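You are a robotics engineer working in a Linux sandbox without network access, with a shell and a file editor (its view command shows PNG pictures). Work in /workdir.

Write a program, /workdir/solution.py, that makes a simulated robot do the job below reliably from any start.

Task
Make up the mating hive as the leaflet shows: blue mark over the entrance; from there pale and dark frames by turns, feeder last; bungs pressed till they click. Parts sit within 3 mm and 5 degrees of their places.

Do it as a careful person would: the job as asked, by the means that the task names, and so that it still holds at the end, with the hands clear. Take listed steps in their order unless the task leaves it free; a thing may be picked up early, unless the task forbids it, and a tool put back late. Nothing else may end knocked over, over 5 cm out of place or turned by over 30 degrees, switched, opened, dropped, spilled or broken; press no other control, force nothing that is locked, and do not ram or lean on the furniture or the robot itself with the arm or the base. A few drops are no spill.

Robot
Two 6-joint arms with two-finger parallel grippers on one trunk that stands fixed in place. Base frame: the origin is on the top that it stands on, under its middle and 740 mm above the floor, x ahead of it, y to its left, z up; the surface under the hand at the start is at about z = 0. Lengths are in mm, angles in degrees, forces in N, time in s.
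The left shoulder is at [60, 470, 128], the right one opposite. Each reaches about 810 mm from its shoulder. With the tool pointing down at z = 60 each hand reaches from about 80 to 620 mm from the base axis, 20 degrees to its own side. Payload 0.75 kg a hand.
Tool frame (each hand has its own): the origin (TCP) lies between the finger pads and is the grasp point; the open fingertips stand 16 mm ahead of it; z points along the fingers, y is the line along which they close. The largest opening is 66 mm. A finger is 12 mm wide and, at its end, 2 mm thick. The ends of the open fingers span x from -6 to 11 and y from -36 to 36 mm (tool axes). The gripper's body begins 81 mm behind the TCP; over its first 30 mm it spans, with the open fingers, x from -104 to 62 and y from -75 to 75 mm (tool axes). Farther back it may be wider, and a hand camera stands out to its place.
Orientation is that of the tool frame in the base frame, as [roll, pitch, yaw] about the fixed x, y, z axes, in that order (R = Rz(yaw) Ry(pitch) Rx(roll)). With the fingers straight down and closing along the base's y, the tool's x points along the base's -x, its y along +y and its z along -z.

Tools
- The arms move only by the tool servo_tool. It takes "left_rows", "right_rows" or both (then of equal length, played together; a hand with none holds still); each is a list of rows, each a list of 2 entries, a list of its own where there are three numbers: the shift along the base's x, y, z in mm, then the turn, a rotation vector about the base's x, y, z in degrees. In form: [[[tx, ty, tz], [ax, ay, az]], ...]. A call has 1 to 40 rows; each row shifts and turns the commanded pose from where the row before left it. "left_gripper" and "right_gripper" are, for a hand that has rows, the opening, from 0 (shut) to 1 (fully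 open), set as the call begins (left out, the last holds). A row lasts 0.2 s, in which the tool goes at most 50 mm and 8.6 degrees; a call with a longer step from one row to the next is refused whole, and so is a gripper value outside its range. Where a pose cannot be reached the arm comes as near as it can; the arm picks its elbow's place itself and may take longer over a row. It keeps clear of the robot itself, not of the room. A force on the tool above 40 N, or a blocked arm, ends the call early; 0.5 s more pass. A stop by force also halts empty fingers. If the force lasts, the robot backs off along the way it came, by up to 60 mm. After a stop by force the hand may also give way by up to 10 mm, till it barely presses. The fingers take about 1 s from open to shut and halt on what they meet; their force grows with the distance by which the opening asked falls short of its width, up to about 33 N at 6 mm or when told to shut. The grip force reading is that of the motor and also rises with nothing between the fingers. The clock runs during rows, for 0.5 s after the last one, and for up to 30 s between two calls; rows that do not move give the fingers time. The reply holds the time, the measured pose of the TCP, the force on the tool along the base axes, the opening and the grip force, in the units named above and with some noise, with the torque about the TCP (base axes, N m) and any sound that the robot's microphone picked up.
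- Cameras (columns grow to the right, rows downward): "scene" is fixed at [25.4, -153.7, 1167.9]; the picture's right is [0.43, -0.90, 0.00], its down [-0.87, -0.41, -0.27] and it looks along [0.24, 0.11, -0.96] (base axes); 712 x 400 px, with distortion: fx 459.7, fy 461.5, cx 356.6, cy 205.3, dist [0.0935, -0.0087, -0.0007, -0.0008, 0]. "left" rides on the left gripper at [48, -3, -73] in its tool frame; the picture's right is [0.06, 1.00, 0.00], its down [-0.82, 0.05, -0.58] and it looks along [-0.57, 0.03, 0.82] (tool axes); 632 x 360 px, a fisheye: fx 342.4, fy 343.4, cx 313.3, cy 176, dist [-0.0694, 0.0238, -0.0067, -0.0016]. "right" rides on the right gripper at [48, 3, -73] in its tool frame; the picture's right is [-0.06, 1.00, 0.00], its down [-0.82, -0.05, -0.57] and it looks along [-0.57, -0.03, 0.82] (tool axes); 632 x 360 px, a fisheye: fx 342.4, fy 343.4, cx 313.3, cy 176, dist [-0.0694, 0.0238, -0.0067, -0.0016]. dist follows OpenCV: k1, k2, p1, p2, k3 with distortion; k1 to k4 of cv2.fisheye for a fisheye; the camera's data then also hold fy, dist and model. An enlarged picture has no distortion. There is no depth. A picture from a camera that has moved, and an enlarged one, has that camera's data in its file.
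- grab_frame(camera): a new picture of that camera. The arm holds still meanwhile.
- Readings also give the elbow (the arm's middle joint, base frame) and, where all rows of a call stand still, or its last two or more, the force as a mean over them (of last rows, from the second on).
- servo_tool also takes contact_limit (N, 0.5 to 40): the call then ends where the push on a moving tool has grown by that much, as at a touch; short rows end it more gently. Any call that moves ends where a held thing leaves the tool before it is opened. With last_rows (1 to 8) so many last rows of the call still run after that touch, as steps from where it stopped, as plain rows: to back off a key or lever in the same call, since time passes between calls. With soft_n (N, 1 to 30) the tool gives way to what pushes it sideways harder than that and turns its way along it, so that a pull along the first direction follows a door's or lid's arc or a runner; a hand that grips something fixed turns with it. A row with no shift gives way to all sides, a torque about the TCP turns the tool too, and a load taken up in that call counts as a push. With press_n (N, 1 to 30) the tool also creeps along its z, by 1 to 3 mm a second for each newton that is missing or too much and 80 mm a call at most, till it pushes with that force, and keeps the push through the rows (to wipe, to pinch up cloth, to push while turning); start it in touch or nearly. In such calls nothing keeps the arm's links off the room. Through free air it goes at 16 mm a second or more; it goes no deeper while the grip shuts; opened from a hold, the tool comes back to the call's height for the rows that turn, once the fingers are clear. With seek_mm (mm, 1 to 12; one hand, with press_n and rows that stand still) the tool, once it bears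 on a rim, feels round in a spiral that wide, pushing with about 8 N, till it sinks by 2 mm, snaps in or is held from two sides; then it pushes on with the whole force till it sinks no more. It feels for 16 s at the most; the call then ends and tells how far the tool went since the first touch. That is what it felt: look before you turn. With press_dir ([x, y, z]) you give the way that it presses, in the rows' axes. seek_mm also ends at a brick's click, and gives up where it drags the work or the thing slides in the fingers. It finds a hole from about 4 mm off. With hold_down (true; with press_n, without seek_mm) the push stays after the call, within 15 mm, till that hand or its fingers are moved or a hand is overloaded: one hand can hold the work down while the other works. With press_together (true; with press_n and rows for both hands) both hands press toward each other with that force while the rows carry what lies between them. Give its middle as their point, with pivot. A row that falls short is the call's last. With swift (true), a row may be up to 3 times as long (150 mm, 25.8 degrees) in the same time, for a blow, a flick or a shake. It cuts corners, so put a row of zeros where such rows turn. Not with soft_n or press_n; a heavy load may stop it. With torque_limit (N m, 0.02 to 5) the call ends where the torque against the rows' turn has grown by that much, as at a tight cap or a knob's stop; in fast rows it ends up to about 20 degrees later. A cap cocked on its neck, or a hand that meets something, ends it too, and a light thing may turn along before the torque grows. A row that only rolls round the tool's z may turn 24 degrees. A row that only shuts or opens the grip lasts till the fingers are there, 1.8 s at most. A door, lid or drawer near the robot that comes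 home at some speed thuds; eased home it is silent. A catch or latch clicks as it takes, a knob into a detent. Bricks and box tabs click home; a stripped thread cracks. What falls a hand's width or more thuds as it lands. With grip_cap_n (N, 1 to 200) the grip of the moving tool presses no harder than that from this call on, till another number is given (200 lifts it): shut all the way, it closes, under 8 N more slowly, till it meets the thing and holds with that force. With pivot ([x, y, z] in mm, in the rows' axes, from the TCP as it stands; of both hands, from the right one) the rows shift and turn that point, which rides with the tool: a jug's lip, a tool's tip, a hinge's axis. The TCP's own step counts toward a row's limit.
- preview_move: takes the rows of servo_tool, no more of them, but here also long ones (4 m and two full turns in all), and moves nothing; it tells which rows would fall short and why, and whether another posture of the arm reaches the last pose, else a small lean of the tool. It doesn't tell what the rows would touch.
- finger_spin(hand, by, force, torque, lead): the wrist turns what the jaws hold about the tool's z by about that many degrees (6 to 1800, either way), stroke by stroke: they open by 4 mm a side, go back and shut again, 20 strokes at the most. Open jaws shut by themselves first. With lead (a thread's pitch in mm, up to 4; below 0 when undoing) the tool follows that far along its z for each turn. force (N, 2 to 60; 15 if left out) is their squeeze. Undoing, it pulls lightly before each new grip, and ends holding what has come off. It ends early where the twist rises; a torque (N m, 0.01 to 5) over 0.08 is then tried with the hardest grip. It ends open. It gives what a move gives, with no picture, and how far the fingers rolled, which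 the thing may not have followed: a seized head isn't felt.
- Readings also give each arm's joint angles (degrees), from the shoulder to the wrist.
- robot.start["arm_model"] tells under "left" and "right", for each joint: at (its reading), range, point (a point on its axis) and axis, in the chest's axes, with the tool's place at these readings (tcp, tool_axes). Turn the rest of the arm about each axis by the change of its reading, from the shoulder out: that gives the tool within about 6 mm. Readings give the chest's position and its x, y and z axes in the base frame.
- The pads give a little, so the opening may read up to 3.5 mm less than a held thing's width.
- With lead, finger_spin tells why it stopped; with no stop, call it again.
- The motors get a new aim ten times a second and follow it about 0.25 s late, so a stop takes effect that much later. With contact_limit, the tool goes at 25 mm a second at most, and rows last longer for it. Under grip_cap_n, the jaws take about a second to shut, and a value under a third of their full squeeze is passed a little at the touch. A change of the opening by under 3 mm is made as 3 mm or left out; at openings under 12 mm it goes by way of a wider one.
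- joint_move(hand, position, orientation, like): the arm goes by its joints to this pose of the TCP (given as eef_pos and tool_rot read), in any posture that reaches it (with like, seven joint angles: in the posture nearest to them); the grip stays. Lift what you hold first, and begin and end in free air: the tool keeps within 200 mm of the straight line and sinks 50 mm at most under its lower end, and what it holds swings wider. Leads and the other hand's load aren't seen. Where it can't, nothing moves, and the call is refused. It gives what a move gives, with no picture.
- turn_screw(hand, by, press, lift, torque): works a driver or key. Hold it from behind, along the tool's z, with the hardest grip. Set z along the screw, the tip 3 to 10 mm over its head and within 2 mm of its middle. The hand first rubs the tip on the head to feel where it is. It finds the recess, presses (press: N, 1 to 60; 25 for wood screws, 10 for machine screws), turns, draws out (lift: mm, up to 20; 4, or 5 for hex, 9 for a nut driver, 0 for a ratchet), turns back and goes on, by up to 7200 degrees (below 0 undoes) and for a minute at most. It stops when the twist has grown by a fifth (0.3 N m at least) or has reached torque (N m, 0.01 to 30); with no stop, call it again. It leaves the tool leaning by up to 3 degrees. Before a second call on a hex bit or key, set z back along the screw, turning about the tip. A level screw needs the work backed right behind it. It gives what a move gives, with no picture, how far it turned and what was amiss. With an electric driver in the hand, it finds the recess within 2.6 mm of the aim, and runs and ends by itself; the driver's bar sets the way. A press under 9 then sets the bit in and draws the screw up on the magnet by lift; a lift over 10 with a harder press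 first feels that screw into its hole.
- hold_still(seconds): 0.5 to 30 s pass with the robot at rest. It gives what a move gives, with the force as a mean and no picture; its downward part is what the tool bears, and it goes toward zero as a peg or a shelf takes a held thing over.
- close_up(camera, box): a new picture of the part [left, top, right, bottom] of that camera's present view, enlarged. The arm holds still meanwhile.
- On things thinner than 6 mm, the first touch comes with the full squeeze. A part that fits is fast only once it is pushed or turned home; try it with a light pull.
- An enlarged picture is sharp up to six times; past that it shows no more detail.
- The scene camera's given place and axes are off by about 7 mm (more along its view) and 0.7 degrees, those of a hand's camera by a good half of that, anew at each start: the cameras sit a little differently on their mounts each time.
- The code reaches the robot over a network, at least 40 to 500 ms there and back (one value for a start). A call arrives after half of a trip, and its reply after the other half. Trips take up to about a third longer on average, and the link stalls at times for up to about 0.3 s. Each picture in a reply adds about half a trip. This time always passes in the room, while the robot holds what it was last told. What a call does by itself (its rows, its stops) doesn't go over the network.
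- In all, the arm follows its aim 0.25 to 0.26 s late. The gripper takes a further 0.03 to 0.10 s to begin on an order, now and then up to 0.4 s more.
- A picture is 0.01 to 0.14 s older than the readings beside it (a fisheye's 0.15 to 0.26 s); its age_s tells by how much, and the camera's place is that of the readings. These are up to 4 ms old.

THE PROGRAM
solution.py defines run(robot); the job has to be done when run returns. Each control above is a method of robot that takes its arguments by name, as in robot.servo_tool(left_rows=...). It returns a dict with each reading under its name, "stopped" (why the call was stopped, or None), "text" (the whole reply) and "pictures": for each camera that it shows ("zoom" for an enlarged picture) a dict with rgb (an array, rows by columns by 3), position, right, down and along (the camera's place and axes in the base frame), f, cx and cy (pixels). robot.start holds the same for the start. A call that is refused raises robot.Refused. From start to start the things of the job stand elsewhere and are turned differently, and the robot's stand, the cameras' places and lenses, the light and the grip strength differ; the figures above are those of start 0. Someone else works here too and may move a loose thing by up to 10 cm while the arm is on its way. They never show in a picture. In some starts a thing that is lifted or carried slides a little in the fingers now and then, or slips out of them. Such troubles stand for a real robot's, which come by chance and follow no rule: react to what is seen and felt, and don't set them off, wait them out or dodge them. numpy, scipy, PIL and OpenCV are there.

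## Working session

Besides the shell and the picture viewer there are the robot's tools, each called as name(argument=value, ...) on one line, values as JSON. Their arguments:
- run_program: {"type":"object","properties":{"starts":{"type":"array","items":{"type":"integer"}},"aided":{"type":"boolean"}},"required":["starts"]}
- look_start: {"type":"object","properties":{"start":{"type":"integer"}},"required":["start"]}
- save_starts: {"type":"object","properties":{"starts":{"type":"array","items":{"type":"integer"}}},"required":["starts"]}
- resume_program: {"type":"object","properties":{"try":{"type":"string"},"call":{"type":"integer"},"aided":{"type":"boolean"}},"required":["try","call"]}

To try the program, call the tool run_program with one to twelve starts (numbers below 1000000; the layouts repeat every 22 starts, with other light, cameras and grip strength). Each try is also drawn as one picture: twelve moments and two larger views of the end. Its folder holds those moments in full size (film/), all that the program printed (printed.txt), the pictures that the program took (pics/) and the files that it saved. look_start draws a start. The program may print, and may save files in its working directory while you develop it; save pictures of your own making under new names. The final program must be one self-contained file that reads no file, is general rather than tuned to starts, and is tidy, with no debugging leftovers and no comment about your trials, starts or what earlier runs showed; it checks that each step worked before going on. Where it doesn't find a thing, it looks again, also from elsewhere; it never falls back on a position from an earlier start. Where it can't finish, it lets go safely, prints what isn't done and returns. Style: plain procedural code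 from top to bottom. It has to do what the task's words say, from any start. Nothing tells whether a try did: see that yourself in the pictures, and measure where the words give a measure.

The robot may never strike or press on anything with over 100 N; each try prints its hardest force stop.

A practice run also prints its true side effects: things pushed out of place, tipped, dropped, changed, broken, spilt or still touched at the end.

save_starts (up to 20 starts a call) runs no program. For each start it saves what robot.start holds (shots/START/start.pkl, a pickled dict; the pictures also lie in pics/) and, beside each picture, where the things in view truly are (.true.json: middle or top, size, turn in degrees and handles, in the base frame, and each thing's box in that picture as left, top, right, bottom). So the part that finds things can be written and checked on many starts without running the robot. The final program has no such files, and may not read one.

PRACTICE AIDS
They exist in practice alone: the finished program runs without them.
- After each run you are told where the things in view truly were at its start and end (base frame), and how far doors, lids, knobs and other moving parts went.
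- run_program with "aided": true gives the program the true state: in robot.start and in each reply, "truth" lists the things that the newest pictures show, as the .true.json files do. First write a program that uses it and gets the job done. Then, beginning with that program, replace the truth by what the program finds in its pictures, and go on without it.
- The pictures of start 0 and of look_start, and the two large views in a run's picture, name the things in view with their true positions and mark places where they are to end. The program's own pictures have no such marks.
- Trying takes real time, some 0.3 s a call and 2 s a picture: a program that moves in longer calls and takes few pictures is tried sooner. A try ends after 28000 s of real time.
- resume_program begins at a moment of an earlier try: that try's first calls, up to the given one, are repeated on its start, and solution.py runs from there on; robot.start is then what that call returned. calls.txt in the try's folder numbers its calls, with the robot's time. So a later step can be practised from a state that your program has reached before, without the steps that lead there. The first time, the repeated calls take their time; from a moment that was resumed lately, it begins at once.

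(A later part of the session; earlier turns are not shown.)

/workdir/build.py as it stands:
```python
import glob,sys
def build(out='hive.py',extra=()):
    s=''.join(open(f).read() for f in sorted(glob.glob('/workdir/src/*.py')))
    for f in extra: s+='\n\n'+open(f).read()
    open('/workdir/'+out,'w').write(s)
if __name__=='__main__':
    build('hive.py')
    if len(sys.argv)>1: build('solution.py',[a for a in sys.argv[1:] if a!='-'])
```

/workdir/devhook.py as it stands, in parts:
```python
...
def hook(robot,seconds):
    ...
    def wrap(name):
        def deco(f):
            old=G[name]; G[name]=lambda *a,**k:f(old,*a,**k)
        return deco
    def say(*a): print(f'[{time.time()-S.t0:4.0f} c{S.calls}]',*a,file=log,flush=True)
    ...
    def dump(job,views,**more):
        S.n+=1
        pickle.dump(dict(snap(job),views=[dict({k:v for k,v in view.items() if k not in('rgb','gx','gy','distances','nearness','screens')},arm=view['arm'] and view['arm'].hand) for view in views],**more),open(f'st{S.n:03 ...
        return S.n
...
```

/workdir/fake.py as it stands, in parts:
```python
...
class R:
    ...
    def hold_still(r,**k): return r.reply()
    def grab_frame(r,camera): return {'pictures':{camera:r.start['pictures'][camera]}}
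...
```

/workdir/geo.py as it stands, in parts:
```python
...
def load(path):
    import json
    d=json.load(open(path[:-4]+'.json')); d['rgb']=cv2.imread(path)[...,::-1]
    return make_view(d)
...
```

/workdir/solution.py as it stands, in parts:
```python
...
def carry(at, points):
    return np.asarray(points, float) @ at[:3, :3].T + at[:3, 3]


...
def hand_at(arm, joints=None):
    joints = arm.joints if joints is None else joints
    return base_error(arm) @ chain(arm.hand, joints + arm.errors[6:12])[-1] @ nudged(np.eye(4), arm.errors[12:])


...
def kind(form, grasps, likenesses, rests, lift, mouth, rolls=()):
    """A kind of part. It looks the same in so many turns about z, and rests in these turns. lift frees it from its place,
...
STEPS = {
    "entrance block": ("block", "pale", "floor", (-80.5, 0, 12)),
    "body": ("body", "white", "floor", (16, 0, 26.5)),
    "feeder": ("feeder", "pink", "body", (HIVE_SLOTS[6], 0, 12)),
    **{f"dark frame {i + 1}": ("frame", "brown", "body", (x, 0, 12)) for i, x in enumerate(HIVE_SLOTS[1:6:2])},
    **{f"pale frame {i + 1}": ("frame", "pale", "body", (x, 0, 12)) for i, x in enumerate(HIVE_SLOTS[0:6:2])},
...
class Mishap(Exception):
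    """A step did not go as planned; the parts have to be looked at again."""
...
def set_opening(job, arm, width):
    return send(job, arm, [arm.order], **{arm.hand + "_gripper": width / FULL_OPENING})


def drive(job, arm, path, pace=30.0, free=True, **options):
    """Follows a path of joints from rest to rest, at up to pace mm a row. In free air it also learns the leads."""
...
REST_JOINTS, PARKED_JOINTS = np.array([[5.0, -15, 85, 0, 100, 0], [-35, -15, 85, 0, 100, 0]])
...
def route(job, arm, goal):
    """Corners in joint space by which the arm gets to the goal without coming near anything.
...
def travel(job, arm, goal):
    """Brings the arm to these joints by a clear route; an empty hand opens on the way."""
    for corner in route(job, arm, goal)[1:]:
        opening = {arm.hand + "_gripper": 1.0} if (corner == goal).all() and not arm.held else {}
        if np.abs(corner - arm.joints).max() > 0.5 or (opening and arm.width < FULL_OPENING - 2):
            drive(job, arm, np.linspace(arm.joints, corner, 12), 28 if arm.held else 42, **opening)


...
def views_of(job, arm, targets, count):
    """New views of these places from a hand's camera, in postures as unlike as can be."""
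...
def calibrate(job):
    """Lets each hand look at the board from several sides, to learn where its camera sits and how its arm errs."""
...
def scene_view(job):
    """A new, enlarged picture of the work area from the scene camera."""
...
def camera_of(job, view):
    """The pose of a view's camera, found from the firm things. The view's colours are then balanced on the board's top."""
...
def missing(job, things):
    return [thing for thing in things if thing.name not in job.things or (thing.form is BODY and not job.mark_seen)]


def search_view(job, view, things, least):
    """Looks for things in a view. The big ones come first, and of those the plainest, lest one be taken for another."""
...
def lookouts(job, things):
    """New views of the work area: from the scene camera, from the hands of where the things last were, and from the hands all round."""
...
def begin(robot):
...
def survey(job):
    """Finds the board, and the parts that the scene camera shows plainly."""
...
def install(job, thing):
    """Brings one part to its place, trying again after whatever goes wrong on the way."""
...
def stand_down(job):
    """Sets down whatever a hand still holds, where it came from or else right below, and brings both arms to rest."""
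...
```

```bash
cd /workdir; ls shots | head -30; ls shots/0 shots/0/pics; python3 -c "
import json,glob
for f in sorted(glob.glob('shots/0/pics/*.true.json')):
    d=json.load(open(f)); print(f,type(d)); 
    for x in (d if isinstance(d,list) else d.get('things',d)): print('  ',x)
" | cut -c1-260 | head -50; ls runs | tail; ls runs/036*; cat runs/036*/printed.txt | tail -12
```

```text
0
1
10
11
12
13
14
15
16
17
18
19
2
3
4
5
6
7
8
9
shots/0:
pics
start.pkl

shots/0/pics:
000_left.json
000_left.png
000_left.true.json
000_right.json
000_right.png
000_right.true.json
000_scene.json
000_scene.png
000_scene.true.json
shots/0/pics/000_left.true.json <class 'dict'>
   {'name': 'entrance block', 'centre': [212.0, 174.0, 15.0], 'size': [104.0, 12.0, 14.0], 'yaw': -18.0, 'tilt': 8, 'foot_top_z': [0.0, 29.0], 'box': [115, -167, 173, -107]}
   {'name': 'hive body', 'centre': [405.0, 125.0, 59.0], 'size': [130.0, 206.0, 100.0], 'yaw': -90.0, 'tilt': 0, 'foot_top_z': [9.0, 109.0], 'box': [-48, -139, 218, 159]}
   {'name': 'pale wax frame', 'centre': [417.0, -225.0, 56.0], 'size': [118.0, 18.0, 85.0], 'yaw': -90.0, 'tilt': 0, 'foot_top_z': [13.0, 98.0]}
   {'name': 'dark comb frame', 'centre': [249.0, -225.0, 56.0], 'size': [118.0, 18.0, 85.0], 'yaw': -90.0, 'tilt': 0, 'foot_top_z': [13.0, 98.0]}
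   {'name': 'pale wax frame', 'centre': [291.0, -225.0, 56.0], 'size': [118.0, 18.0, 85.0], 'yaw': -90.0, 'tilt': 0, 'foot_top_z': [13.0, 98.0]}
   {'name': 'dark comb frame', 'centre': [333.0, -225.0, 56.0], 'size': [118.0, 18.0, 85.0], 'yaw': -90.0, 'tilt': 0, 'foot_top_z': [13.0, 98.0]}
   {'name': 'pale wax frame', 'centre': [501.0, -225.0, 56.0], 'size': [118.0, 18.0, 85.0], 'yaw': -90.0, 'tilt': 0, 'foot_top_z': [13.0, 98.0], 'box': [-48, 123, -38, 147]}
   {'name': 'dark comb frame', 'centre': [459.0, -225.0, 56.0], 'size': [118.0, 18.0, 85.0], 'yaw': -90.0, 'tilt': 0, 'foot_top_z': [13.0, 98.0]}
   {'name': 'frame feeder', 'centre': [375.0, -225.0, 56.0], 'size': [118.0, 18.0, 85.0], 'yaw': -90.0, 'tilt': 0, 'foot_top_z': [13.0, 98.0]}
   {'name': 'hive inner cover', 'centre': [408.0, 344.0, 27.0], 'size': [130.0, 206.0, 35.0], 'yaw': -111.0, 'tilt': 0, 'foot_top_z': [9.0, 44.0], 'box': [210, -108, 495, 168]}
   {'name': 'hive roof', 'centre': [398.0, -426.0, 32.0], 'size': [147.0, 223.0, 46.0], 'yaw': 111.0, 'tilt': 0, 'foot_top_z': [9.0, 55.0]}
   {'name': 'feed bung', 'centre': [131.0, 269.0, 11.0], 'size': [32.0, 32.0, 22.0], 'yaw': 16.0, 'tilt': 0, 'foot_top_z': [0.0, 22.0]}
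   {'name': 'queen cell bung', 'centre': [143.0, 369.0, 11.0], 'size': [24.0, 24.0, 22.0], 'yaw': 163.0, 'tilt': 0, 'foot_top_z': [0.0, 22.0]}
   {'name': 'hive floor', 'centre': [374.0, -50.0, 28.0], 'size': [130.0, 238.0, 37.0], 'yaw': -90.0, 'tilt': 0, 'foot_top_z': [9.0, 46.0], 'box': [-47, -117, 92, 132]}
   {'name': 'hive work board', 'centre': [375.0, -50.0, 40.0], 'size': [880.0, 320.0, 80.0], 'yaw': -90.0, 'tilt': 0, 'foot_top_z': [0.0, 80.0], 'box': [-48, -180, 471, 165]}
   {'name': 'hive leaflet', 'centre': [671.0, 31.0, 133.0], 'size': [420.0, 193.0, 265.0], 'yaw': -92.0, 'tilt': 0, 'foot_top_z': [0.0, 265.0], 'box': [15, 173, 252, 451]}
shots/0/pics/000_right.true.json <class 'dict'>
   {'name': 'entrance block', 'centre': [212.0, 174.0, 15.0], 'size': [104.0, 12.0, 14.0], 'yaw': -18.0, 'tilt': 8, 'foot_top_z': [0.0, 29.0], 'box': [486, -153, 615, -11]}
   {'name': 'hive body', 'centre': [405.0, 125.0, 59.0], 'size': [130.0, 206.0, 100.0], 'yaw': -90.0, 'tilt': 0, 'foot_top_z': [9.0, 109.0], 'box': [438, -57, 656, 186]}
   {'name': 'pale wax frame', 'centre': [417.0, -225.0, 56.0], 'size': [118.0, 18.0, 85.0], 'yaw': -90.0, 'tilt': 0, 'foot_top_z': [13.0, 98.0], 'box': [130, 127, 229, 177]}
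   {'name': 'dark comb frame', 'centre': [249.0, -225.0, 56.0], 'size': [118.0, 18.0, 85.0], 'yaw': -90.0, 'tilt': 0, 'foot_top_z': [13.0, 98.0], 'box': [39, -64, 182, 24]}
   {'name': 'pale wax frame', 'centre': [291.0, -225.0, 56.0], 'size': [118.0, 18.0, 85.0], 'yaw': -90.0, 'tilt': 0, 'foot_top_z': [13.0, 98.0], 'box': [53, -9, 191, 68]}
   {'name': 'dark comb frame', 'centre': [333.0, -225.0, 56.0], 'size': [118.0, 18.0, 85.0], 'yaw': -90.0, 'tilt': 0, 'foot_top_z': [13.0, 98.0], 'box': [69, 42, 203, 111]}
   {'name': 'pale wax frame', 'centre': [501.0, -225.0, 56.0], 'size': [118.0, 18.0, 85.0], 'yaw': -90.0, 'tilt': 0, 'foot_top_z': [13.0, 98.0], 'box': [173, 212, 255, 266]}
   {'name': 'dark comb frame', 'centre': [459.0, -225.0, 56.0], 'size': [118.0, 18.0, 85.0], 'yaw': -90.0, 'tilt': 0, 'foot_top_z': [13.0, 98.0], 'box': [130, 174, 243, 230]}
   {'name': 'frame feeder', 'centre': [375.0, -225.0, 56.0], 'size': [118.0, 18.0, 85.0], 'yaw': -90.0, 'tilt': 0, 'foot_top_z': [13.0, 98.0], 'box': [87, 83, 216, 152]}
   {'name': 'hive inner cover', 'centre': [408.0, 344.0, 27.0], 'size': [130.0, 206.0, 35.0], 'yaw': -111.0, 'tilt': 0, 'foot_top_z': [9.0, 44.0], 'box': [567, -40, 675, 171]}
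   {'name': 'hive roof', 'centre': [398.0, -426.0, 32.0], 'size': [147.0, 223.0, 46.0], 'yaw': 111.0, 'tilt': 0, 'foot_top_z': [9.0, 55.0], 'box': [-18, 25, 120, 208]}
   {'name': 'feed bung', 'centre': [131.0, 269.0, 11.0], 'size': [32.0, 32.0, 22.0], 'yaw': 16.0, 'tilt': 0, 'foot_top_z': [0.0, 22.0]}
   {'name': 'queen cell bung', 'centre': [143.0, 369.0, 11.0], 'size': [24.0, 24.0, 22.0], 'yaw': 163.0, 'tilt': 0, 'foot_top_z': [0.0, 22.0]}
   {'name': 'hive floor', 'centre': [374.0, -50.0, 28.0], 'size': [130.0, 238.0, 37.0], 'yaw': -90.0, 'tilt': 0, 'foot_top_z': [9.0, 46.0], 'box': [246, -76, 449, 196]}
   {'name': 'hive work board', 'centre': [375.0, -50.0, 40.0], 'size': [880.0, 320.0, 80.0], 'yaw': -90.0, 'tilt': 0, 'foot_top_z': [0.0, 80.0], 'box': [-28, -72, 674, 218]}
   {'name': 'hive leaflet', 'centre': [671.0, 31.0, 133.0], 'size': [420.0, 193.0, 265.0], 'yaw': -92.0, 'tilt': 0, 'foot_top_z': [0.0, 265.0], 'box': [265, 208, 571, 462]}
shots/0/pics/000_scene.true.json <class 'dict'>
   {'name': 'entrance block', 'centre': [212.0, 174.0, 15.0], 'size': [104.0, 12.0, 14.0], 'yaw': -18.0, 'tilt': 8, 'foot_top_z': [0.0, 29.0], 'box': [257, 189, 289, 222]}
   {'name': 'hive body', 'centre': [405.0, 125.0, 59.0], 'size': [130.0, 206.0, 100.0], 'yaw': -90.0, 'tilt': 0, 'foot_top_z': [9.0, 109.0], 'box': [277, 90, 361, 193]}
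   {'name': 'pale wax frame', 'centre': [417.0, -225.0, 56.0], 'size': [118.0, 18.0, 85.0], 'yaw': -90.0, 'tilt': 0, 'foot_top_z': [13.0, 98.0], 'box': [444, 184, 477, 208]}
   {'name': 'dark comb frame', 'centre': [249.0, -225.0, 56.0], 'size': [118.0, 18.0, 85.0], 'yaw': -90.0, 'tilt': 0, 'foot_top_z': [13.0, 98.0], 'box': [401, 240, 450, 267]}
   {'name': 'pale wax frame', 'centre': [291.0, -225.0, 56.0], 'size': [118.0, 18.0, 85.0], 'yaw': -90.0, 'tilt': 0, 'foot_top_z': [13.0, 98.0], 'box': [408, 224, 449, 253]}
   {'name': 'dark comb frame', 'centre': [333.0, -225.0, 56.0], 'size': [118.0, 18.0, 85.0], 'yaw': -90.0, 'tilt': 0, 'foot_top_z': [13.0, 98.0], 'box': [414, 209, 440, 232]}
   {'name': 'pale wax frame', 'centre': [501.0, -225.0, 56.0], 'size': [118.0, 18.0, 85.0], 'yaw': -90.0, 'tilt': 0, 'foot_top_z': [13.0, 98.0], 'box': [441, 149, 488, 179]}
   {'name': 'dark comb frame', 'centre': [459.0, -225.0, 56.0], 'size': [118.0, 18.0, 85.0], 'yaw': -90.0, 'tilt': 0, 'foot_top_z': [13.0, 98.0], 'box': [435, 163, 482, 194]}
   {'name': 'frame feeder', 'centre': [375.0, -225.0, 56.0], 'size': [118.0, 18.0, 85.0], 'yaw': -90.0, 'tilt': 0, 'foot_top_z': [13.0, 98.0], 'box': [422, 199, 470, 220]}
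   {'name': 'hive inner cover', 'centre': [408.0, 344.0, 27.0], 'size': [130.0, 206.0, 35.0], 'yaw': -111.0, 'tilt': 0, 'foot_top_z': [9.0, 44.0], 'box': [200, 70, 295, 158]}
   {'name': 'hive roof', 'centre': [398.0, -426.0, 32.0], 'size': [147.0, 223.0, 46.0], 'yaw': 111.0, 'tilt': 0, 'foot_top_z': [9.0, 55.0], 'box': [489, 190, 555, 285]}
   {'name': 'feed bung', 'centre': [131.0, 269.0, 11.0], 'size': [32.0, 32.0, 22.0], 'yaw': 16.0, 'tilt': 0, 'foot_top_z': [0.0, 22.0], 'box': [218, 212, 232, 226]}
   {'name': 'queen cell bung', 'centre': [143.0, 369.0, 11.0], 'size': [24.0, 24.0, 22.0], 'yaw': 163.0, 'tilt': 0, 'foot_top_z': [0.0, 22.0], 'box': [187, 194, 198, 204]}
   {'name': 'hive floor', 'centre': [374.0, -50.0, 28.0], 'size': [130.0, 238.0, 37.0], 'yaw': -90.0, 'tilt': 0, 'foot_top_z': [9.0, 46.0], 'box': [336, 134, 402, 237]}
   {'name': 'hive work board', 'centre': [375.0, -50.0, 40.0], 'size': [880.0, 320.0, 80.0], 'yaw': -90.0, 'tilt': 0, 'foot_top_z': [0.0, 80.0], 'box': [200, 71, 563, 297]}
034_start57
034_start59
035_start23
035_start31
035_start49
035_start60
036_start47
036_start54
036_start63
036_start79
runs/036_start47:
calls.txt
drives.pkl
film
film.png
log.txt
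mosaic15.png
pics
printed.txt
solution.py
st001.pkl
st002.pkl
st003.pkl
st004.pkl
st005.pkl
st006.pkl
st007.pkl
st008.pkl

runs/036_start54:
calls.txt
drives.pkl
film
film.png
log.txt
mosaic15.png
pics
printed.txt
solution.py
st001.pkl
st002.pkl
st003.pkl
st004.pkl
st005.pkl
st006.pkl
st007.pkl
st008.pkl

runs/036_start63:
calls.txt
drives.pkl
film
film.png
log.txt
mosaic14.png
pics
printed.txt
solution.py
st001.pkl
st002.pkl
st003.pkl
st004.pkl
st005.pkl
st006.pkl
st007.pkl
st008.pkl

runs/036_start79:
calls.txt
drives.pkl
film
film.png
log.txt
mosaic15.png
pics
printed.txt
solution.py
st001.pkl
st002.pkl
st003.pkl
st004.pkl
st005.pkl
st006.pkl
st007.pkl
st008.pkl
    S.board=np.array(next(x['centre'] for x in robot.grab_frame(camera='scene')['truth'] if x['name'] in('hive floor','hive work board')))*(1,1,0); S.board=np.round(S.board/25)*25
                     ~~~~^^^^^^^^^^^^^^^^^^^^^^^^^^^^^^^^^^^^^^^^^^^^^^^^^^^^^^^^^^^^^^^^^^^^^^^^^^^^^^^^^^^^^^^^^^^^^^^^^^^^^^^^^^^^^^^^
StopIteration
Traceback (most recent call last):
  File "solution.py", line 2042, in run
    S.board=np.array(next(x['centre'] for x in robot.grab_frame(camera='scene')['truth'] if x['name'] in('hive floor','hive work board')))*(1,1,0); S.board=np.round(S.board/25)*25
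                     ~~~~^^^^^^^^^^^^^^^^^^^^^^^^^^^^^^^^^^^^^^^^^^^^^^^^^^^^^^^^^^^^^^^^^^^^^^^^^^^^^^^^^^^^^^^^^^^^^^^^^^^^^^^^^^^^^^^^
StopIteration
```

```bash
cd /workdir; cat > x10.py <<'EOF'
# practice only: lets go of each part once on its way, records views and truth, then tries the normal recovery
def run(robot):
    import time,pickle
    S=hook(robot,5200); S.dropped=set(); S.fresh=None; rng=np.random.default_rng(int(abs(robot.start['pictures']['scene']['f'])*1000))
    @S.wrap('travel')
    def _(old,job,arm,goal):
        t=arm.held
        if not t or t.name in S.dropped: return old(job,arm,goal)
        S.dropped.add(t.name)
        C=route(job,arm,goal); P=np.concatenate([np.linspace(a,b,30) for a,b in zip(C,C[1:])])
        L=np.cumsum(np.linalg.norm(np.diff([hand_at(arm,q)[:2,3] for q in P],axis=0),axis=1)); share=rng.uniform(0.05,0.95)
        drive(job,arm,P[:np.searchsorted(L,share*L[-1])+2],28)
        say('DROP',t.name,round(share,2),carry(hand_at(arm)@arm.grip,t.kind.middle).round())
        set_opening(job,arm,min(arm.width+8,66)); robot.hold_still(seconds=1); set_opening(job,arm,0); S.fresh=t
        raise Mishap('let go on purpose')
    @S.wrap('recover')
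    def _(old,job):
        old(job); t,S.fresh=S.fresh,None
        if t and t.name not in job.things:
            for arm in job.arms.values(): travel(job,arm,PARKED_JOINTS)
            T=list(robot.grab_frame(camera='scene').get('truth') or [])
            v=scene_view(job); camera_of(job,v); ns=[S.dump(job,[v],thing=t.name)]
            for arm in job.arms.values():
                for v in views_of(job,arm,[carry(t.at,t.kind.middle)*(1,1,0.4)],2):
                    T=T+list(S.last.get('truth') or []); camera_of(job,v); ns.append(S.dump(job,[v],thing=t.name))
                travel(job,arm,PARKED_JOINTS)
            pickle.dump(dict(truth=T,board=S.board,ns=ns,name=t.name),open(f'landed{ns[0]:03d}.pkl','wb'))
            try:
                key={'entr':'entrance','body':'hive body','feed':'frame feeder','dark':'dark comb','pale':'pale wax','inne':'inner cover','yell':'queen cell','red ':'feed bung','roof':'hive roof'}[t.name[:4]]
                mine=[x for x in T if key in x['name'] and not any(o.kind is t.kind and o.colour==t.colour and x['tilt']<4 and np.linalg.norm(carry(o.at,o.kind.middle)-job.things['board'].at[:3,3]-(x['centre']-S.board))<6 for o in job.things.values())]
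                say('LANDED',t.name,ns,mine and (np.round(mine[0]['centre']-S.board+job.things['board'].at[:3,3]).tolist(),'tilt',mine[0]['tilt'],'yaw',mine[0]['yaw']))
            except Exception as e: say('LANDED',t.name,ns,'truth unreadable',repr(e))
    @S.wrap('seek')
    def _(old,job,things):
        for view in lookouts(job,things) if missing(job,things) else ():
            search_view(job,view,things,0.27)
            if not missing(job,things): return
        if missing(job,things): raise KeyError('not found')
    T=list(robot.start.get('truth') or []); say('TRUTH',len(T),T[:2],[x.get('name') for x in T])
    job=begin(robot); survey(job); T+=list(robot.grab_frame(camera='scene').get('truth') or [])
    F=[x['centre'] for x in T if 'frame' in x.get('name','') and 'centre' in x]
    S.board=np.round(((np.min(F,0)+np.max(F,0))/2+(0,175,0))/25)*25*(1,1,0) if F else np.round(job.things['board'].at[:3,3]/25)*25; say('BOARD',S.board)
    calibrate(job); out=[]
    for name in STEPS:
        if name not in job.parts: continue
        try: install(job,job.parts[name]); out.append('ok')
        except (Mishap,robot.Refused,KeyError) as e:
            say('GAVEUP',name,e); out.append(name+': '+str(e)[:30]); stand_down(job)
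            if name=='body': break
            for n in('inner cover','yellow bung','red bung') if name=='inner cover' else (name,): job.parts.pop(n,0)
    print(out,round(time.time()-S.t0))
EOF
python3 build.py devhook.py x10.py && python3 -m py_compile solution.py && echo ok
```

```text
ok
```

run_program(starts=[47,54,79,63], aided=true)

```text
start 47: the program ran to its end; ended at 3472 s after 1488 calls; force stops 0; side effects: none; picture: runs/037_start47/film.png
truly, at the start (base frame, mm): entrance block middle [272.0, 176.0, 16.0], turned -130.0 degrees; hive body middle [440.0, 123.0, 59.0], turned 98.0 degrees; pale wax frame middle [417.0, -225.0, 56.0], turned -90.0 degrees; dark comb frame middle [249.0, -225.0, 56.0], turned -90.0 degrees; pale wax frame middle [291.0, -225.0, 56.0], turned -90.0 degrees; dark comb frame middle [333.0, -225.0, 56.0], turned -90.0 degrees; pale wax frame middle [501.0, -225.0, 56.0], turned -90.0 degrees; dark comb frame middle [459.0, -225.0, 56.0], turned -90.0 degrees; frame feeder middle [375.0, -225.0, 56.0], turned -90.0 degrees; hive inner cover middle [435.0, 363.0, 26.0], turned -142.0 degrees; hive roof middle [446.0, -441.0, 32.0], turned 5.0 degrees; feed bung middle [77.0, 241.0, 11.0], turned 159.0 degrees; queen cell bung middle [139.0, 320.0, 11.0], turned -128.0 degrees; hive floor middle [374.0, -50.0, 28.0], turned -90.0 degrees; hive work board middle [375.0, -50.0, 40.0], turned -90.0 degrees; hive leaflet middle [673.0, -57.0, 133.0], turned -89.0 degrees
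truly, at the end (base frame, mm): entrance block middle [294.0, -50.0, 28.0], turned -90.0 degrees; hive body middle [390.0, -52.0, 86.0], turned -90.0 degrees; pale wax frame middle [453.0, -226.0, 34.0], turned 163.0 degrees; dark comb frame middle [338.0, -51.0, 91.0], turned 90.0 degrees; pale wax frame middle [224.0, -255.0, 51.0], turned -81.0 degrees; dark comb frame middle [390.0, -53.0, 91.0], turned 90.0 degrees; pale wax frame middle [537.0, -90.0, 17.0], turned -89.0 degrees; dark comb frame middle [492.0, -225.0, 17.0], turned -168.0 degrees; frame feeder middle [439.0, -43.0, 76.0], turned -72.0 degrees; hive inner cover middle [440.0, 79.0, 91.0], turned -48.0 degrees; hive roof middle [392.0, -363.0, 65.0], turned 95.0 degrees; feed bung middle [77.0, 241.0, 11.0], turned 159.0 degrees; queen cell bung middle [139.0, 320.0, 11.0], turned -128.0 degrees
['ok', 'ok', "feeder: 'not found'", 'ok', 'ok', "dark frame 3: 'not found'", "pale frame 1: 'not found'", "pale frame 2: 'not found'", 'pale frame 3: no hand can bring the pale fra', "inner cover: 'not found'", "roof: 'not found'"] 3204

start 54: the program ran to its end; ended at 4515 s after 1914 calls; force stops 1, the hardest at 44 N; side effects: none; picture: runs/037_start54/film.png
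truly, at the start (base frame, mm): entrance block middle [196.0, 163.0, 16.0], turned -113.0 degrees; hive body middle [374.0, 136.0, 59.0], turned 95.0 degrees; pale wax frame middle [367.0, -225.0, 56.0], turned -90.0 degrees; dark comb frame middle [199.0, -225.0, 56.0], turned -90.0 degrees; pale wax frame middle [241.0, -225.0, 56.0], turned -90.0 degrees; dark comb frame middle [283.0, -225.0, 56.0], turned -90.0 degrees; pale wax frame middle [451.0, -225.0, 56.0], turned -90.0 degrees; dark comb frame middle [409.0, -225.0, 56.0], turned -90.0 degrees; frame feeder middle [325.0, -225.0, 56.0], turned -90.0 degrees; hive inner cover middle [416.0, 360.0, 23.0], turned -33.0 degrees; hive roof middle [410.0, -438.0, 32.0], turned 176.0 degrees; feed bung middle [182.0, 424.0, 11.0], turned 53.0 degrees; queen cell bung middle [85.0, 284.0, 11.0], turned 28.0 degrees; hive floor middle [324.0, -50.0, 28.0], turned -90.0 degrees; hive work board middle [325.0, -50.0, 40.0], turned -90.0 degrees; hive leaflet middle [611.0, -26.0, 133.0], turned -93.0 degrees
truly, at the end (base frame, mm): entrance block middle [203.0, 50.0, 16.0], turned -120.0 degrees; hive body middle [340.0, -52.0, 86.0], turned -90.0 degrees; pale wax frame middle [226.0, -145.0, 52.0], turned 172.0 degrees; dark comb frame middle [317.0, -47.0, 46.0], turned -16.0 degrees; pale wax frame middle [323.0, -230.0, 17.0], turned -1.0 degrees; hive inner cover middle [341.0, -52.0, 149.0], turned -90.0 degrees; hive roof middle [374.0, -246.0, 63.0], turned 90.0 degrees; feed bung middle [403.0, -52.0, 150.0], turned -62.0 degrees; queen cell bung middle [186.0, 69.0, 20.0], turned -4.0 degrees
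['entrance block: no hand can bring the entrance', 'ok', "feeder: 'not found'", 'dark frame 1: no hand can bring the dark fra', "dark frame 2: 'not found'", "dark frame 3: 'not found'", "pale frame 1: 'not found'", "pale frame 2: 'not found'", 'pale frame 3: no hand can bring the pale fra', 'ok', 'yellow bung: no hand can bring the yellow b', 'ok', "roof: 'not found'"] 4023

start 79: the program ran to its end; ended at 4002 s after 1694 calls; force stops 0; side effects: none; picture: runs/037_start79/film.png
truly, at the start (base frame, mm): entrance block middle [210.0, 153.0, 15.0], turned -19.0 degrees; hive body middle [405.0, 125.0, 59.0], turned -90.0 degrees; pale wax frame middle [417.0, -225.0, 56.0], turned -90.0 degrees; dark comb frame middle [249.0, -225.0, 56.0], turned -90.0 degrees; pale wax frame middle [291.0, -225.0, 56.0], turned -90.0 degrees; dark comb frame middle [333.0, -225.0, 56.0], turned -90.0 degrees; pale wax frame middle [501.0, -225.0, 56.0], turned -90.0 degrees; dark comb frame middle [459.0, -225.0, 56.0], turned -90.0 degrees; frame feeder middle [375.0, -225.0, 56.0], turned -90.0 degrees; hive inner cover middle [444.0, 331.0, 23.0], turned 5.0 degrees; hive roof middle [405.0, -405.0, 32.0], turned -90.0 degrees; feed bung middle [232.0, 267.0, 20.0], turned 19.0 degrees; queen cell bung middle [151.0, 270.0, 11.0], turned -104.0 degrees; hive floor middle [374.0, -50.0, 28.0], turned -90.0 degrees; hive work board middle [375.0, -50.0, 40.0], turned -90.0 degrees; hive leaflet middle [657.0, -164.0, 133.0], turned -92.0 degrees
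truly, at the end (base frame, mm): entrance block middle [294.0, -50.0, 28.0], turned 90.0 degrees; hive body middle [390.0, -50.0, 86.0], turned -90.0 degrees; pale wax frame middle [382.0, -234.0, 53.0], turned 7.0 degrees; pale wax frame middle [305.0, -219.0, 57.0], turned -123.0 degrees; pale wax frame middle [452.0, -222.0, 52.0], turned 10.0 degrees; dark comb frame middle [494.0, -222.0, 17.0], turned -173.0 degrees; frame feeder middle [368.0, -234.0, 18.0], turned 177.0 degrees; hive inner cover middle [390.0, -50.0, 147.0], turned -90.0 degrees; hive roof middle [416.0, -174.0, 151.0], turned 37.0 degrees; feed bung middle [381.0, -21.0, 158.0], turned -100.0 degrees; queen cell bung middle [351.0, -50.0, 147.0], turned 178.0 degrees
['ok', 'ok', "feeder: 'not found'", 'ok', "dark frame 2: 'not found'", "dark frame 3: 'not found'", "pale frame 1: 'not found'", "pale frame 2: 'not found'", 'pale frame 3: no hand can bring the pale fra', 'ok', 'ok', 'red bung: no hand can bring the red bung', "roof: 'not found'"] 3563

start 63: the program ran to its end; ended at 4944 s after 1926 calls; force stops 0; side effects: hv frame3 was dropped, not set down; hv frame1 was dropped, not set down; hv frame5 was dropped, not set down; hv roof was dropped, not set down; picture: runs/037_start63/film.png
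truly, at the start (base frame, mm): entrance block middle [184.0, 261.0, 16.0], turned -10.0 degrees; hive body middle [355.0, 175.0, 59.0], turned -90.0 degrees; pale wax frame middle [367.0, -175.0, 56.0], turned -90.0 degrees; dark comb frame middle [199.0, -175.0, 56.0], turned -90.0 degrees; pale wax frame middle [241.0, -175.0, 56.0], turned -90.0 degrees; dark comb frame middle [283.0, -175.0, 56.0], turned -90.0 degrees; pale wax frame middle [451.0, -175.0, 56.0], turned -90.0 degrees; dark comb frame middle [409.0, -175.0, 56.0], turned -90.0 degrees; frame feeder middle [325.0, -175.0, 56.0], turned -90.0 degrees; hive inner cover middle [373.0, 404.0, 23.0], turned -88.0 degrees; hive roof middle [332.0, -359.0, 32.0], turned 83.0 degrees; feed bung middle [200.0, 398.0, 20.0], turned -94.0 degrees; queen cell bung middle [129.0, 345.0, 11.0], turned 141.0 degrees; hive floor middle [324.0, 0.0, 28.0], turned -90.0 degrees; hive work board middle [325.0, 0.0, 40.0], turned -90.0 degrees; hive leaflet middle [632.0, -67.0, 133.0], turned -90.0 degrees
truly, at the end (base frame, mm): hive body middle [341.0, -1.0, 86.0], turned -90.0 degrees; pale wax frame middle [319.0, -180.0, 30.0], turned -14.0 degrees; dark comb frame middle [223.0, -86.0, 64.0], turned -5.0 degrees; dark comb frame middle [266.0, -181.0, 17.0], turned -15.0 degrees; dark comb frame middle [357.0, -166.0, 36.0], turned -1.0 degrees; frame feeder middle [497.0, -71.0, 50.0], turned -156.0 degrees; hive inner cover middle [341.0, -1.0, 148.0], turned -90.0 degrees; hive roof middle [341.0, -1.0, 168.0], turned 90.0 degrees; feed bung middle [403.0, -1.0, 148.0], turned 167.0 degrees; queen cell bung middle [301.0, -1.0, 149.0], turned 33.0 degrees; hive floor middle [325.0, -1.0, 28.0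], turned -90.0 degrees; hive work board middle [325.0, 0.0, 40.0], turned -90.0 degrees; hive leaflet middle [634.0, -67.0, 133.0], turned -90.0 degrees
['ok', 'ok', 'feeder: no hand can bring the feeder t', "dark frame 1: 'not found'", "dark frame 2: 'not found'", "dark frame 3: 'not found'", "pale frame 1: 'not found'", "pale frame 2: the pale frame 2 doesn't come ", 'ok', 'ok', 'ok', 'ok', 'ok'] 4304
```

```bash
cd /workdir; for s in 47 54 79 63; do echo == $s; grep -E "DROP|LANDED|GAVEUP|DONE|BOARD" runs/037_start$s/log.txt | cut -c1-150; done
```

```text
== 47
[  55 c16] BOARD [375. -50.   0.]
[ 135 c53] DROP entrance block 0.76 [264.  16.  92.]
[ 171 c82] LANDED entrance block [23, 25, 27, 29, 31] ([247.0, -34.0, 28.0], 'tilt', 180, 'yaw', 16.0)
[ 300 c156] DONE entrance block 3 [-0.3  0.5  0. ] [ 0.1  0.1 -0.5]
[ 324 c170] DROP body 0.64 [334. 202.  87.]
[ 358 c198] LANDED body [49, 51, 53, 55, 57] ([341.0, 203.0, 59.0], 'tilt', 0, 'yaw', 51.0)
[ 419 c240] DONE body 2 [-0.1  0.4 -0.4] [ 0.1 -0.1 -0.1]
[ 438 c251] DROP feeder 0.72 [431. -85. 204.]
[ 475 c280] LANDED feeder [70, 72, 74, 76, 78] ([434.0, -36.0, 76.0], 'tilt', 79, 'yaw', -84.0)
[ 702 c381] GAVEUP feeder 'not found'
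[ 722 c390] DROP dark frame 1 0.19 [ 260. -184.  205.]
[ 755 c418] LANDED dark frame 1 [145, 147, 149, 151, 153] ([45.0, 84.0, 43.0], 'tilt', 0, 'yaw', -49.0)
[ 832 c461] DONE dark frame 1 2 [-0.5  1.  -0.4] [-0.  -0.1  0. ]
[ 852 c471] DROP dark frame 2 0.19 [ 345. -184.  170.]
[ 876 c495] LANDED dark frame 2 [167, 169, 171] ([347.0, -234.0, 57.0], 'tilt', 24, 'yaw', -25.0)
[1346 c685] DONE dark frame 2 14 [-0.7 -1.  -0. ] [0.1 0.2 0. ]
[1365 c697] DROP dark frame 3 0.61 [ 450. -100.  196.]
[1400 c724] LANDED dark frame 3 [264, 266, 268, 270] ([449.0, -214.0, 64.0], 'tilt', 79, 'yaw', -90.0)
[1641 c811] GAVEUP dark frame 3 'not found'
[1663 c820] DROP pale frame 1 0.22 [ 291. -175.  202.]
[1696 c846] LANDED pale frame 1 [314, 316, 318, 320] ([411.0, -214.0, 59.0], 'tilt', 4, 'yaw', -85.0)
[2034 c944] GAVEUP pale frame 1 'not found'
[2062 c957] DROP pale frame 2 0.17 [ 404. -178.  180.]
[2087 c981] LANDED pale frame 2 [376, 378, 380] ([411.0, -217.0, 64.0], 'tilt', 79, 'yaw', -85.0)
[2502 c1108] GAVEUP pale frame 2 'not found'
[2530 c1119] DROP pale frame 3 0.88 [419. -55. 201.]
[2564 c1148] LANDED pale frame 3 [454, 456, 458, 460, 462] ([401.0, -217.0, 64.0], 'tilt', 79, 'yaw', -92.0)
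[2890 c1295] GAVEUP pale frame 3 no hand can bring the pale frame 3 to its place
[2925 c1312] DROP inner cover 0.78 [431.  66. 186.]
[2961 c1340] LANDED inner cover [538, 540, 542, 544, 546] ([428.0, 92.0, 91.0], 'tilt', 42, 'yaw', -48.0)
[3090 c1409] GAVEUP inner cover 'not found'
[3109 c1418] DROP roof 0.27 [ 387. -328.  134.]
[3130 c1441] LANDED roof [590, 592, 594] ([380.0, -350.0, 65.0], 'tilt', 30, 'yaw', 95.0)
[3202 c1487] GAVEUP roof 'not found'
== 54
[  56 c16] BOARD [325. -50.   0.]
[ 131 c52] DROP entrance block 0.56 [224.  35.  76.]
[ 168 c81] LANDED entrance block [23, 25, 27, 29, 31] ([197.0, 48.0, 16.0], 'tilt', 180, 'yaw', -118.0)
[ 308 c142] GAVEUP entrance block no hand can bring the entrance block to its place
[ 335 c163] DROP body 0.08 [378. 137. 118.]
[ 368 c191] LANDED body [72, 74, 76, 78, 80] ([379.0, 135.0, 59.0], 'tilt', 0, 'yaw', 79.0)
[ 439 c239] DONE body 2 [-0.2 -0.1 -0.1] [ 0.   0.  -0.1]
[ 458 c248] DROP feeder 0.77 [399. -90. 201.]
[ 498 c277] LANDED feeder [93, 95, 97, 99, 101] ([401.0, -45.0, 76.0], 'tilt', 79, 'yaw', -90.0)
[ 728 c384] GAVEUP feeder 'not found'
[ 754 c395] DROP dark frame 1 0.68 [ 266. -113.  205.]
[ 792 c423] LANDED dark frame 1 [164, 166, 168, 170, 172] ([338.0, -52.0, 29.0], 'tilt', 88, 'yaw', -173.0)
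[1008 c511] GAVEUP dark frame 1 no hand can bring the dark frame 1 to its place
[1039 c526] DROP dark frame 2 0.75 [ 329. -101.  203.]
[1075 c554] LANDED dark frame 2 [232, 234, 236, 238, 240] ([337.0, -50.0, 29.0], 'tilt', 88, 'yaw', -174.0)
[1732 c749] GAVEUP dark frame 2 'not found'
[1756 c760] DROP dark frame 3 0.34 [ 413. -168.  204.]
[1784 c785] LANDED dark frame 3 [358, 360, 362] ([337.0, -50.0, 29.0], 'tilt', 88, 'yaw', -174.0)
[2179 c917] GAVEUP dark frame 3 'not found'
[2201 c929] DROP pale frame 1 0.73 [ 262. -101.  201.]
[2234 c957] LANDED pale frame 1 [433, 435, 437, 439, 441] ([265.0, -51.0, 76.0], 'tilt', 79, 'yaw', -95.0)
[2656 c1135] GAVEUP pale frame 1 'not found'
[2727 c1178] DROP pale frame 2 0.41 [ 356. -155.  210.]
[2760 c1206] LANDED pale frame 2 [530, 532, 534, 536, 538] ([224.0, -148.0, 52.0], 'tilt', 180, 'yaw', 172.0)
[3178 c1349] GAVEUP pale frame 2 'not found'
[3292 c1404] DROP pale frame 3 0.16 [ 439. -190.  180.]
[3315 c1428] LANDED pale frame 3 [631, 633, 635] ([224.0, -148.0, 52.0], 'tilt', 180, 'yaw', 172.0)
[3407 c1480] GAVEUP pale frame 3 no hand can bring the pale frame 3 to its place
[3429 c1492] DROP inner cover 0.74 [389.  47. 174.]
[3464 c1520] LANDED inner cover [672, 674, 676, 678, 680] ([354.0, 77.0, 36.0], 'tilt', 9, 'yaw', -90.0)
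[3666 c1652] DONE inner cover 5 [0.6 0.  1.5] [ 1.3  0.1 -0.1]
[3685 c1664] DROP yellow bung 0.49 [146.  89.  95.]
[3721 c1694] LANDED yellow bung [709, 711, 713, 715, 717] ([184.0, 66.0, 20.0], 'tilt', 180, 'yaw', -4.0)
[3788 c1744] GAVEUP yellow bung no hand can bring the yellow bung to its place
[3814 c1761] DROP red bung 0.8 [435.  55. 198.]
[3848 c1790] LANDED red bung [748, 750, 752, 754, 756] ([360.0, 141.0, 20.0], 'tilt', 0, 'yaw', -123.0)
[3906 c1830] DONE red bung 2 [-0.3 -0.   0.2] [-0.6  0.4 -0. ]
[3924 c1840] DROP roof 0.75 [ 371. -142.  227.]
[3959 c1868] LANDED roof [768, 770, 772, 774, 776] ([372.0, -249.0, 63.0], 'tilt', 149, 'yaw', 90.0)
[4022 c1913] GAVEUP roof 'not found'
== 79
[  54 c16] BOARD [375. -50.   0.]
[ 129 c55] DROP entrance block 0.2 [225. 118.  62.]
[ 167 c85] LANDED entrance block [23, 25, 27, 29, 31] ([223.0, 112.0, 15.0], 'tilt', 8, 'yaw', -21.0)
[ 310 c167] DONE entrance block 5 [ 0.1  0.2 -0.1] [ 0. -0. -0.]
[ 328 c179] DROP body 0.19 [411. 101. 132.]
[ 362 c208] LANDED body [55, 57, 59, 61, 63] ([411.0, 107.0, 59.0], 'tilt', 0, 'yaw', -93.0)
[ 417 c247] DONE body 2 [ 0.3 -0.1 -0.1] [ 0.  -0.1 -0. ]
[ 437 c261] DROP feeder 0.26 [ 406. -173.  209.]
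[ 466 c286] LANDED feeder [76, 78, 80] ([375.0, -223.0, 64.0], 'tilt', 79, 'yaw', -105.0)
[ 611 c352] GAVEUP feeder 'not found'
[ 632 c365] DROP dark frame 1 0.15 [ 270. -194.  174.]
[ 664 c393] LANDED dark frame 1 [122, 124, 126, 128, 130] ([78.0, 86.0, 43.0], 'tilt', 0, 'yaw', -55.0)
[ 751 c444] DONE dark frame 1 2 [ 0.2  0.6 -0.3] [-0.  -0.1  0.3]
[ 775 c455] DROP dark frame 2 0.4 [ 363. -153.  205.]
[ 814 c483] LANDED dark frame 2 [144, 146, 148, 150, 152] ([444.0, -127.0, 64.0], 'tilt', 79, 'yaw', -12.0)
[1022 c552] GAVEUP dark frame 2 'not found'
[1045 c566] DROP dark frame 3 0.4 [ 465. -141.  204.]
[1071 c591] LANDED dark frame 3 [198, 200, 202] ([444.0, -127.0, 64.0], 'tilt', 79, 'yaw', -12.0)
[1559 c767] GAVEUP dark frame 3 'not found'
[1580 c777] DROP pale frame 1 0.28 [ 307. -169.  201.]
[1616 c805] LANDED pale frame 1 [292, 294, 296, 298, 300] ([343.0, -210.0, 60.0], 'tilt', 80, 'yaw', -112.0)
[1863 c877] GAVEUP pale frame 1 'not found'
[1905 c895] DROP pale frame 2 0.27 [ 409. -168.  184.]
[1932 c919] LANDED pale frame 2 [348, 350, 352] ([393.0, -231.0, 54.0], 'tilt', 122, 'yaw', -2.0)
[2274 c1019] GAVEUP pale frame 2 'not found'
[2310 c1032] DROP pale frame 3 0.58 [ 465. -110.  214.]
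[2344 c1059] LANDED pale frame 3 [420, 422, 424, 426] ([383.0, -230.0, 54.0], 'tilt', 120, 'yaw', 0.0)
[2955 c1268] GAVEUP pale frame 3 no hand can bring the pale frame 3 to its place
[2974 c1279] DROP inner cover 0.06 [456. 318.  71.]
[2998 c1303] LANDED inner cover [550, 552, 554] ([457.0, 314.0, 27.0], 'tilt', 0, 'yaw', 0.0)
[3055 c1343] DONE inner cover 2 [-0.3 -0.2  0.2] [ 0.1 -0.1 -0.2]
[3075 c1357] DROP yellow bung 0.62 [280.  79. 244.]
[3109 c1386] LANDED yellow bung [567, 569, 571, 573, 575] ([336.0, 206.0, 20.0], 'tilt', 180, 'yaw', 107.0)
[3272 c1484] DONE yellow bung 4 [-0.   0.1 -0.1] [0.8 1.5 0.2]
[3292 c1499] DROP red bung 0.91 [431. -20. 204.]
[3326 c1529] LANDED red bung [595, 597, 599, 601, 603] ([383.0, -13.0, 158.0], 'tilt', 93, 'yaw', -100.0)
[3395 c1580] GAVEUP red bung no hand can bring the red bung to its place
[3419 c1593] DROP roof 0.66 [ 429. -153.  239.]
[3444 c1617] LANDED roof [630, 632, 634] ([418.0, -166.0, 151.0], 'tilt', 35, 'yaw', 37.0)
[3561 c1693] GAVEUP roof 'not found'
== 63
[  58 c15] BOARD [325.   0.   0.]
[ 142 c51] DROP entrance block 0.94 [236.   2.  74.]
[ 180 c80] LANDED entrance block [23, 25, 27, 29, 31] ([174.0, 12.0, 18.0], 'tilt', 77, 'yaw', -125.0)
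[ 581 c267] DONE entrance block 9 [ 0.  -0.1 -0. ] [-0.   0.   0.3]
[ 600 c278] DROP body 0.55 [361.  66. 128.]
[ 636 c306] LANDED body [74, 76, 78, 80, 82] ([367.0, 89.0, 76.0], 'tilt', 13, 'yaw', -88.0)
[ 692 c347] DONE body 2 [-0.1 -0.5 -0. ] [-0.   0.3  0.1]
[ 712 c356] DROP feeder 0.6 [383. -78. 212.]
[ 751 c385] LANDED feeder [95, 97, 99, 101, 103] ([497.0, -83.0, 50.0], 'tilt', 11, 'yaw', -165.0)
[ 830 c439] GAVEUP feeder no hand can bring the feeder to its place
[ 855 c450] DROP dark frame 1 0.47 [ 253. -111.  195.]
[ 897 c478] LANDED dark frame 1 [140, 142, 144, 146, 148] ([224.0, -97.0, 64.0], 'tilt', 79, 'yaw', -5.0)
[1252 c584] GAVEUP dark frame 1 'not found'
[1278 c593] DROP dark frame 2 0.48 [ 315. -102.  208.]
[1321 c622] LANDED dark frame 2 [210, 212, 214, 216, 218] ([224.0, -97.0, 64.0], 'tilt', 79, 'yaw', -5.0)
[2076 c871] GAVEUP dark frame 2 'not found'
[2105 c888] DROP dark frame 3 0.21 [ 415. -151.  205.]
[2141 c917] LANDED dark frame 3 [339, 341, 343, 345, 347] ([224.0, -97.0, 64.0], 'tilt', 79, 'yaw', -5.0)
[2747 c1117] GAVEUP dark frame 3 'not found'
[2771 c1128] DROP pale frame 1 0.83 [264. -37. 198.]
[2807 c1156] LANDED pale frame 1 [451, 453, 455, 457, 459] ([261.0, -17.0, 137.0], 'tilt', 50, 'yaw', -89.0)
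[3190 c1287] GAVEUP pale frame 1 'not found'
[3216 c1297] DROP pale frame 2 0.27 [ 361. -133.  206.]
[3255 c1326] LANDED pale frame 2 [523, 525, 527, 529, 531] ([318.0, -190.0, 30.0], 'tilt', 78, 'yaw', -16.0)
[3511 c1452] GAVEUP pale frame 2 the pale frame 2 doesn't come to sit in its place
[3537 c1463] DROP pale frame 3 0.15 [ 448. -158.  200.]
[3593 c1488] LANDED pale frame 3 [604, 606, 608] ([318.0, -190.0, 30.0], 'tilt', 78, 'yaw', -16.0)
[3672 c1536] DONE pale frame 3 3 [ 0.2 -0.6 -0.1] [ 0.  -0.2  0.1]
[3687 c1545] DROP inner cover 0.16 [368. 323.  66.]
[3711 c1569] LANDED inner cover [625, 627, 629] ([367.0, 321.0, 27.0], 'tilt', 0, 'yaw', -100.0)
[3777 c1612] DONE inner cover 4 [-0.8  0.3  1.1] [ 0.   0.5 -0.1]
[3796 c1623] DROP yellow bung 0.71 [265.  95. 193.]
[3834 c1651] LANDED yellow bung [648, 650, 652, 654, 656] ([266.0, 94.0, 20.0], 'tilt', 0, 'yaw', 36.0)
[3931 c1715] DONE yellow bung 3 [-0.1 -0.1 -0.2] [0.2 1.  0.3]
[3952 c1726] DROP red bung 0.89 [409.  38. 222.]
[3986 c1755] LANDED red bung [671, 673, 675, 677, 679] ([328.0, -23.0, 155.0], 'tilt', 1, 'yaw', -103.0)
[4109 c1817] DONE red bung 4 [-0.2  0.  -0.1] [0.7 1.  0.1]
[4130 c1827] DROP roof 0.51 [ 402. -191.  208.]
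[4158 c1851] LANDED roof [697, 699, 701] ([421.0, -229.0, 90.0], 'tilt', 8, 'yaw', 179.0)
[4304 c1926] DONE roof 4 [ 0.4 -1.3  0.7] [-0.5  0.   0.3]
```

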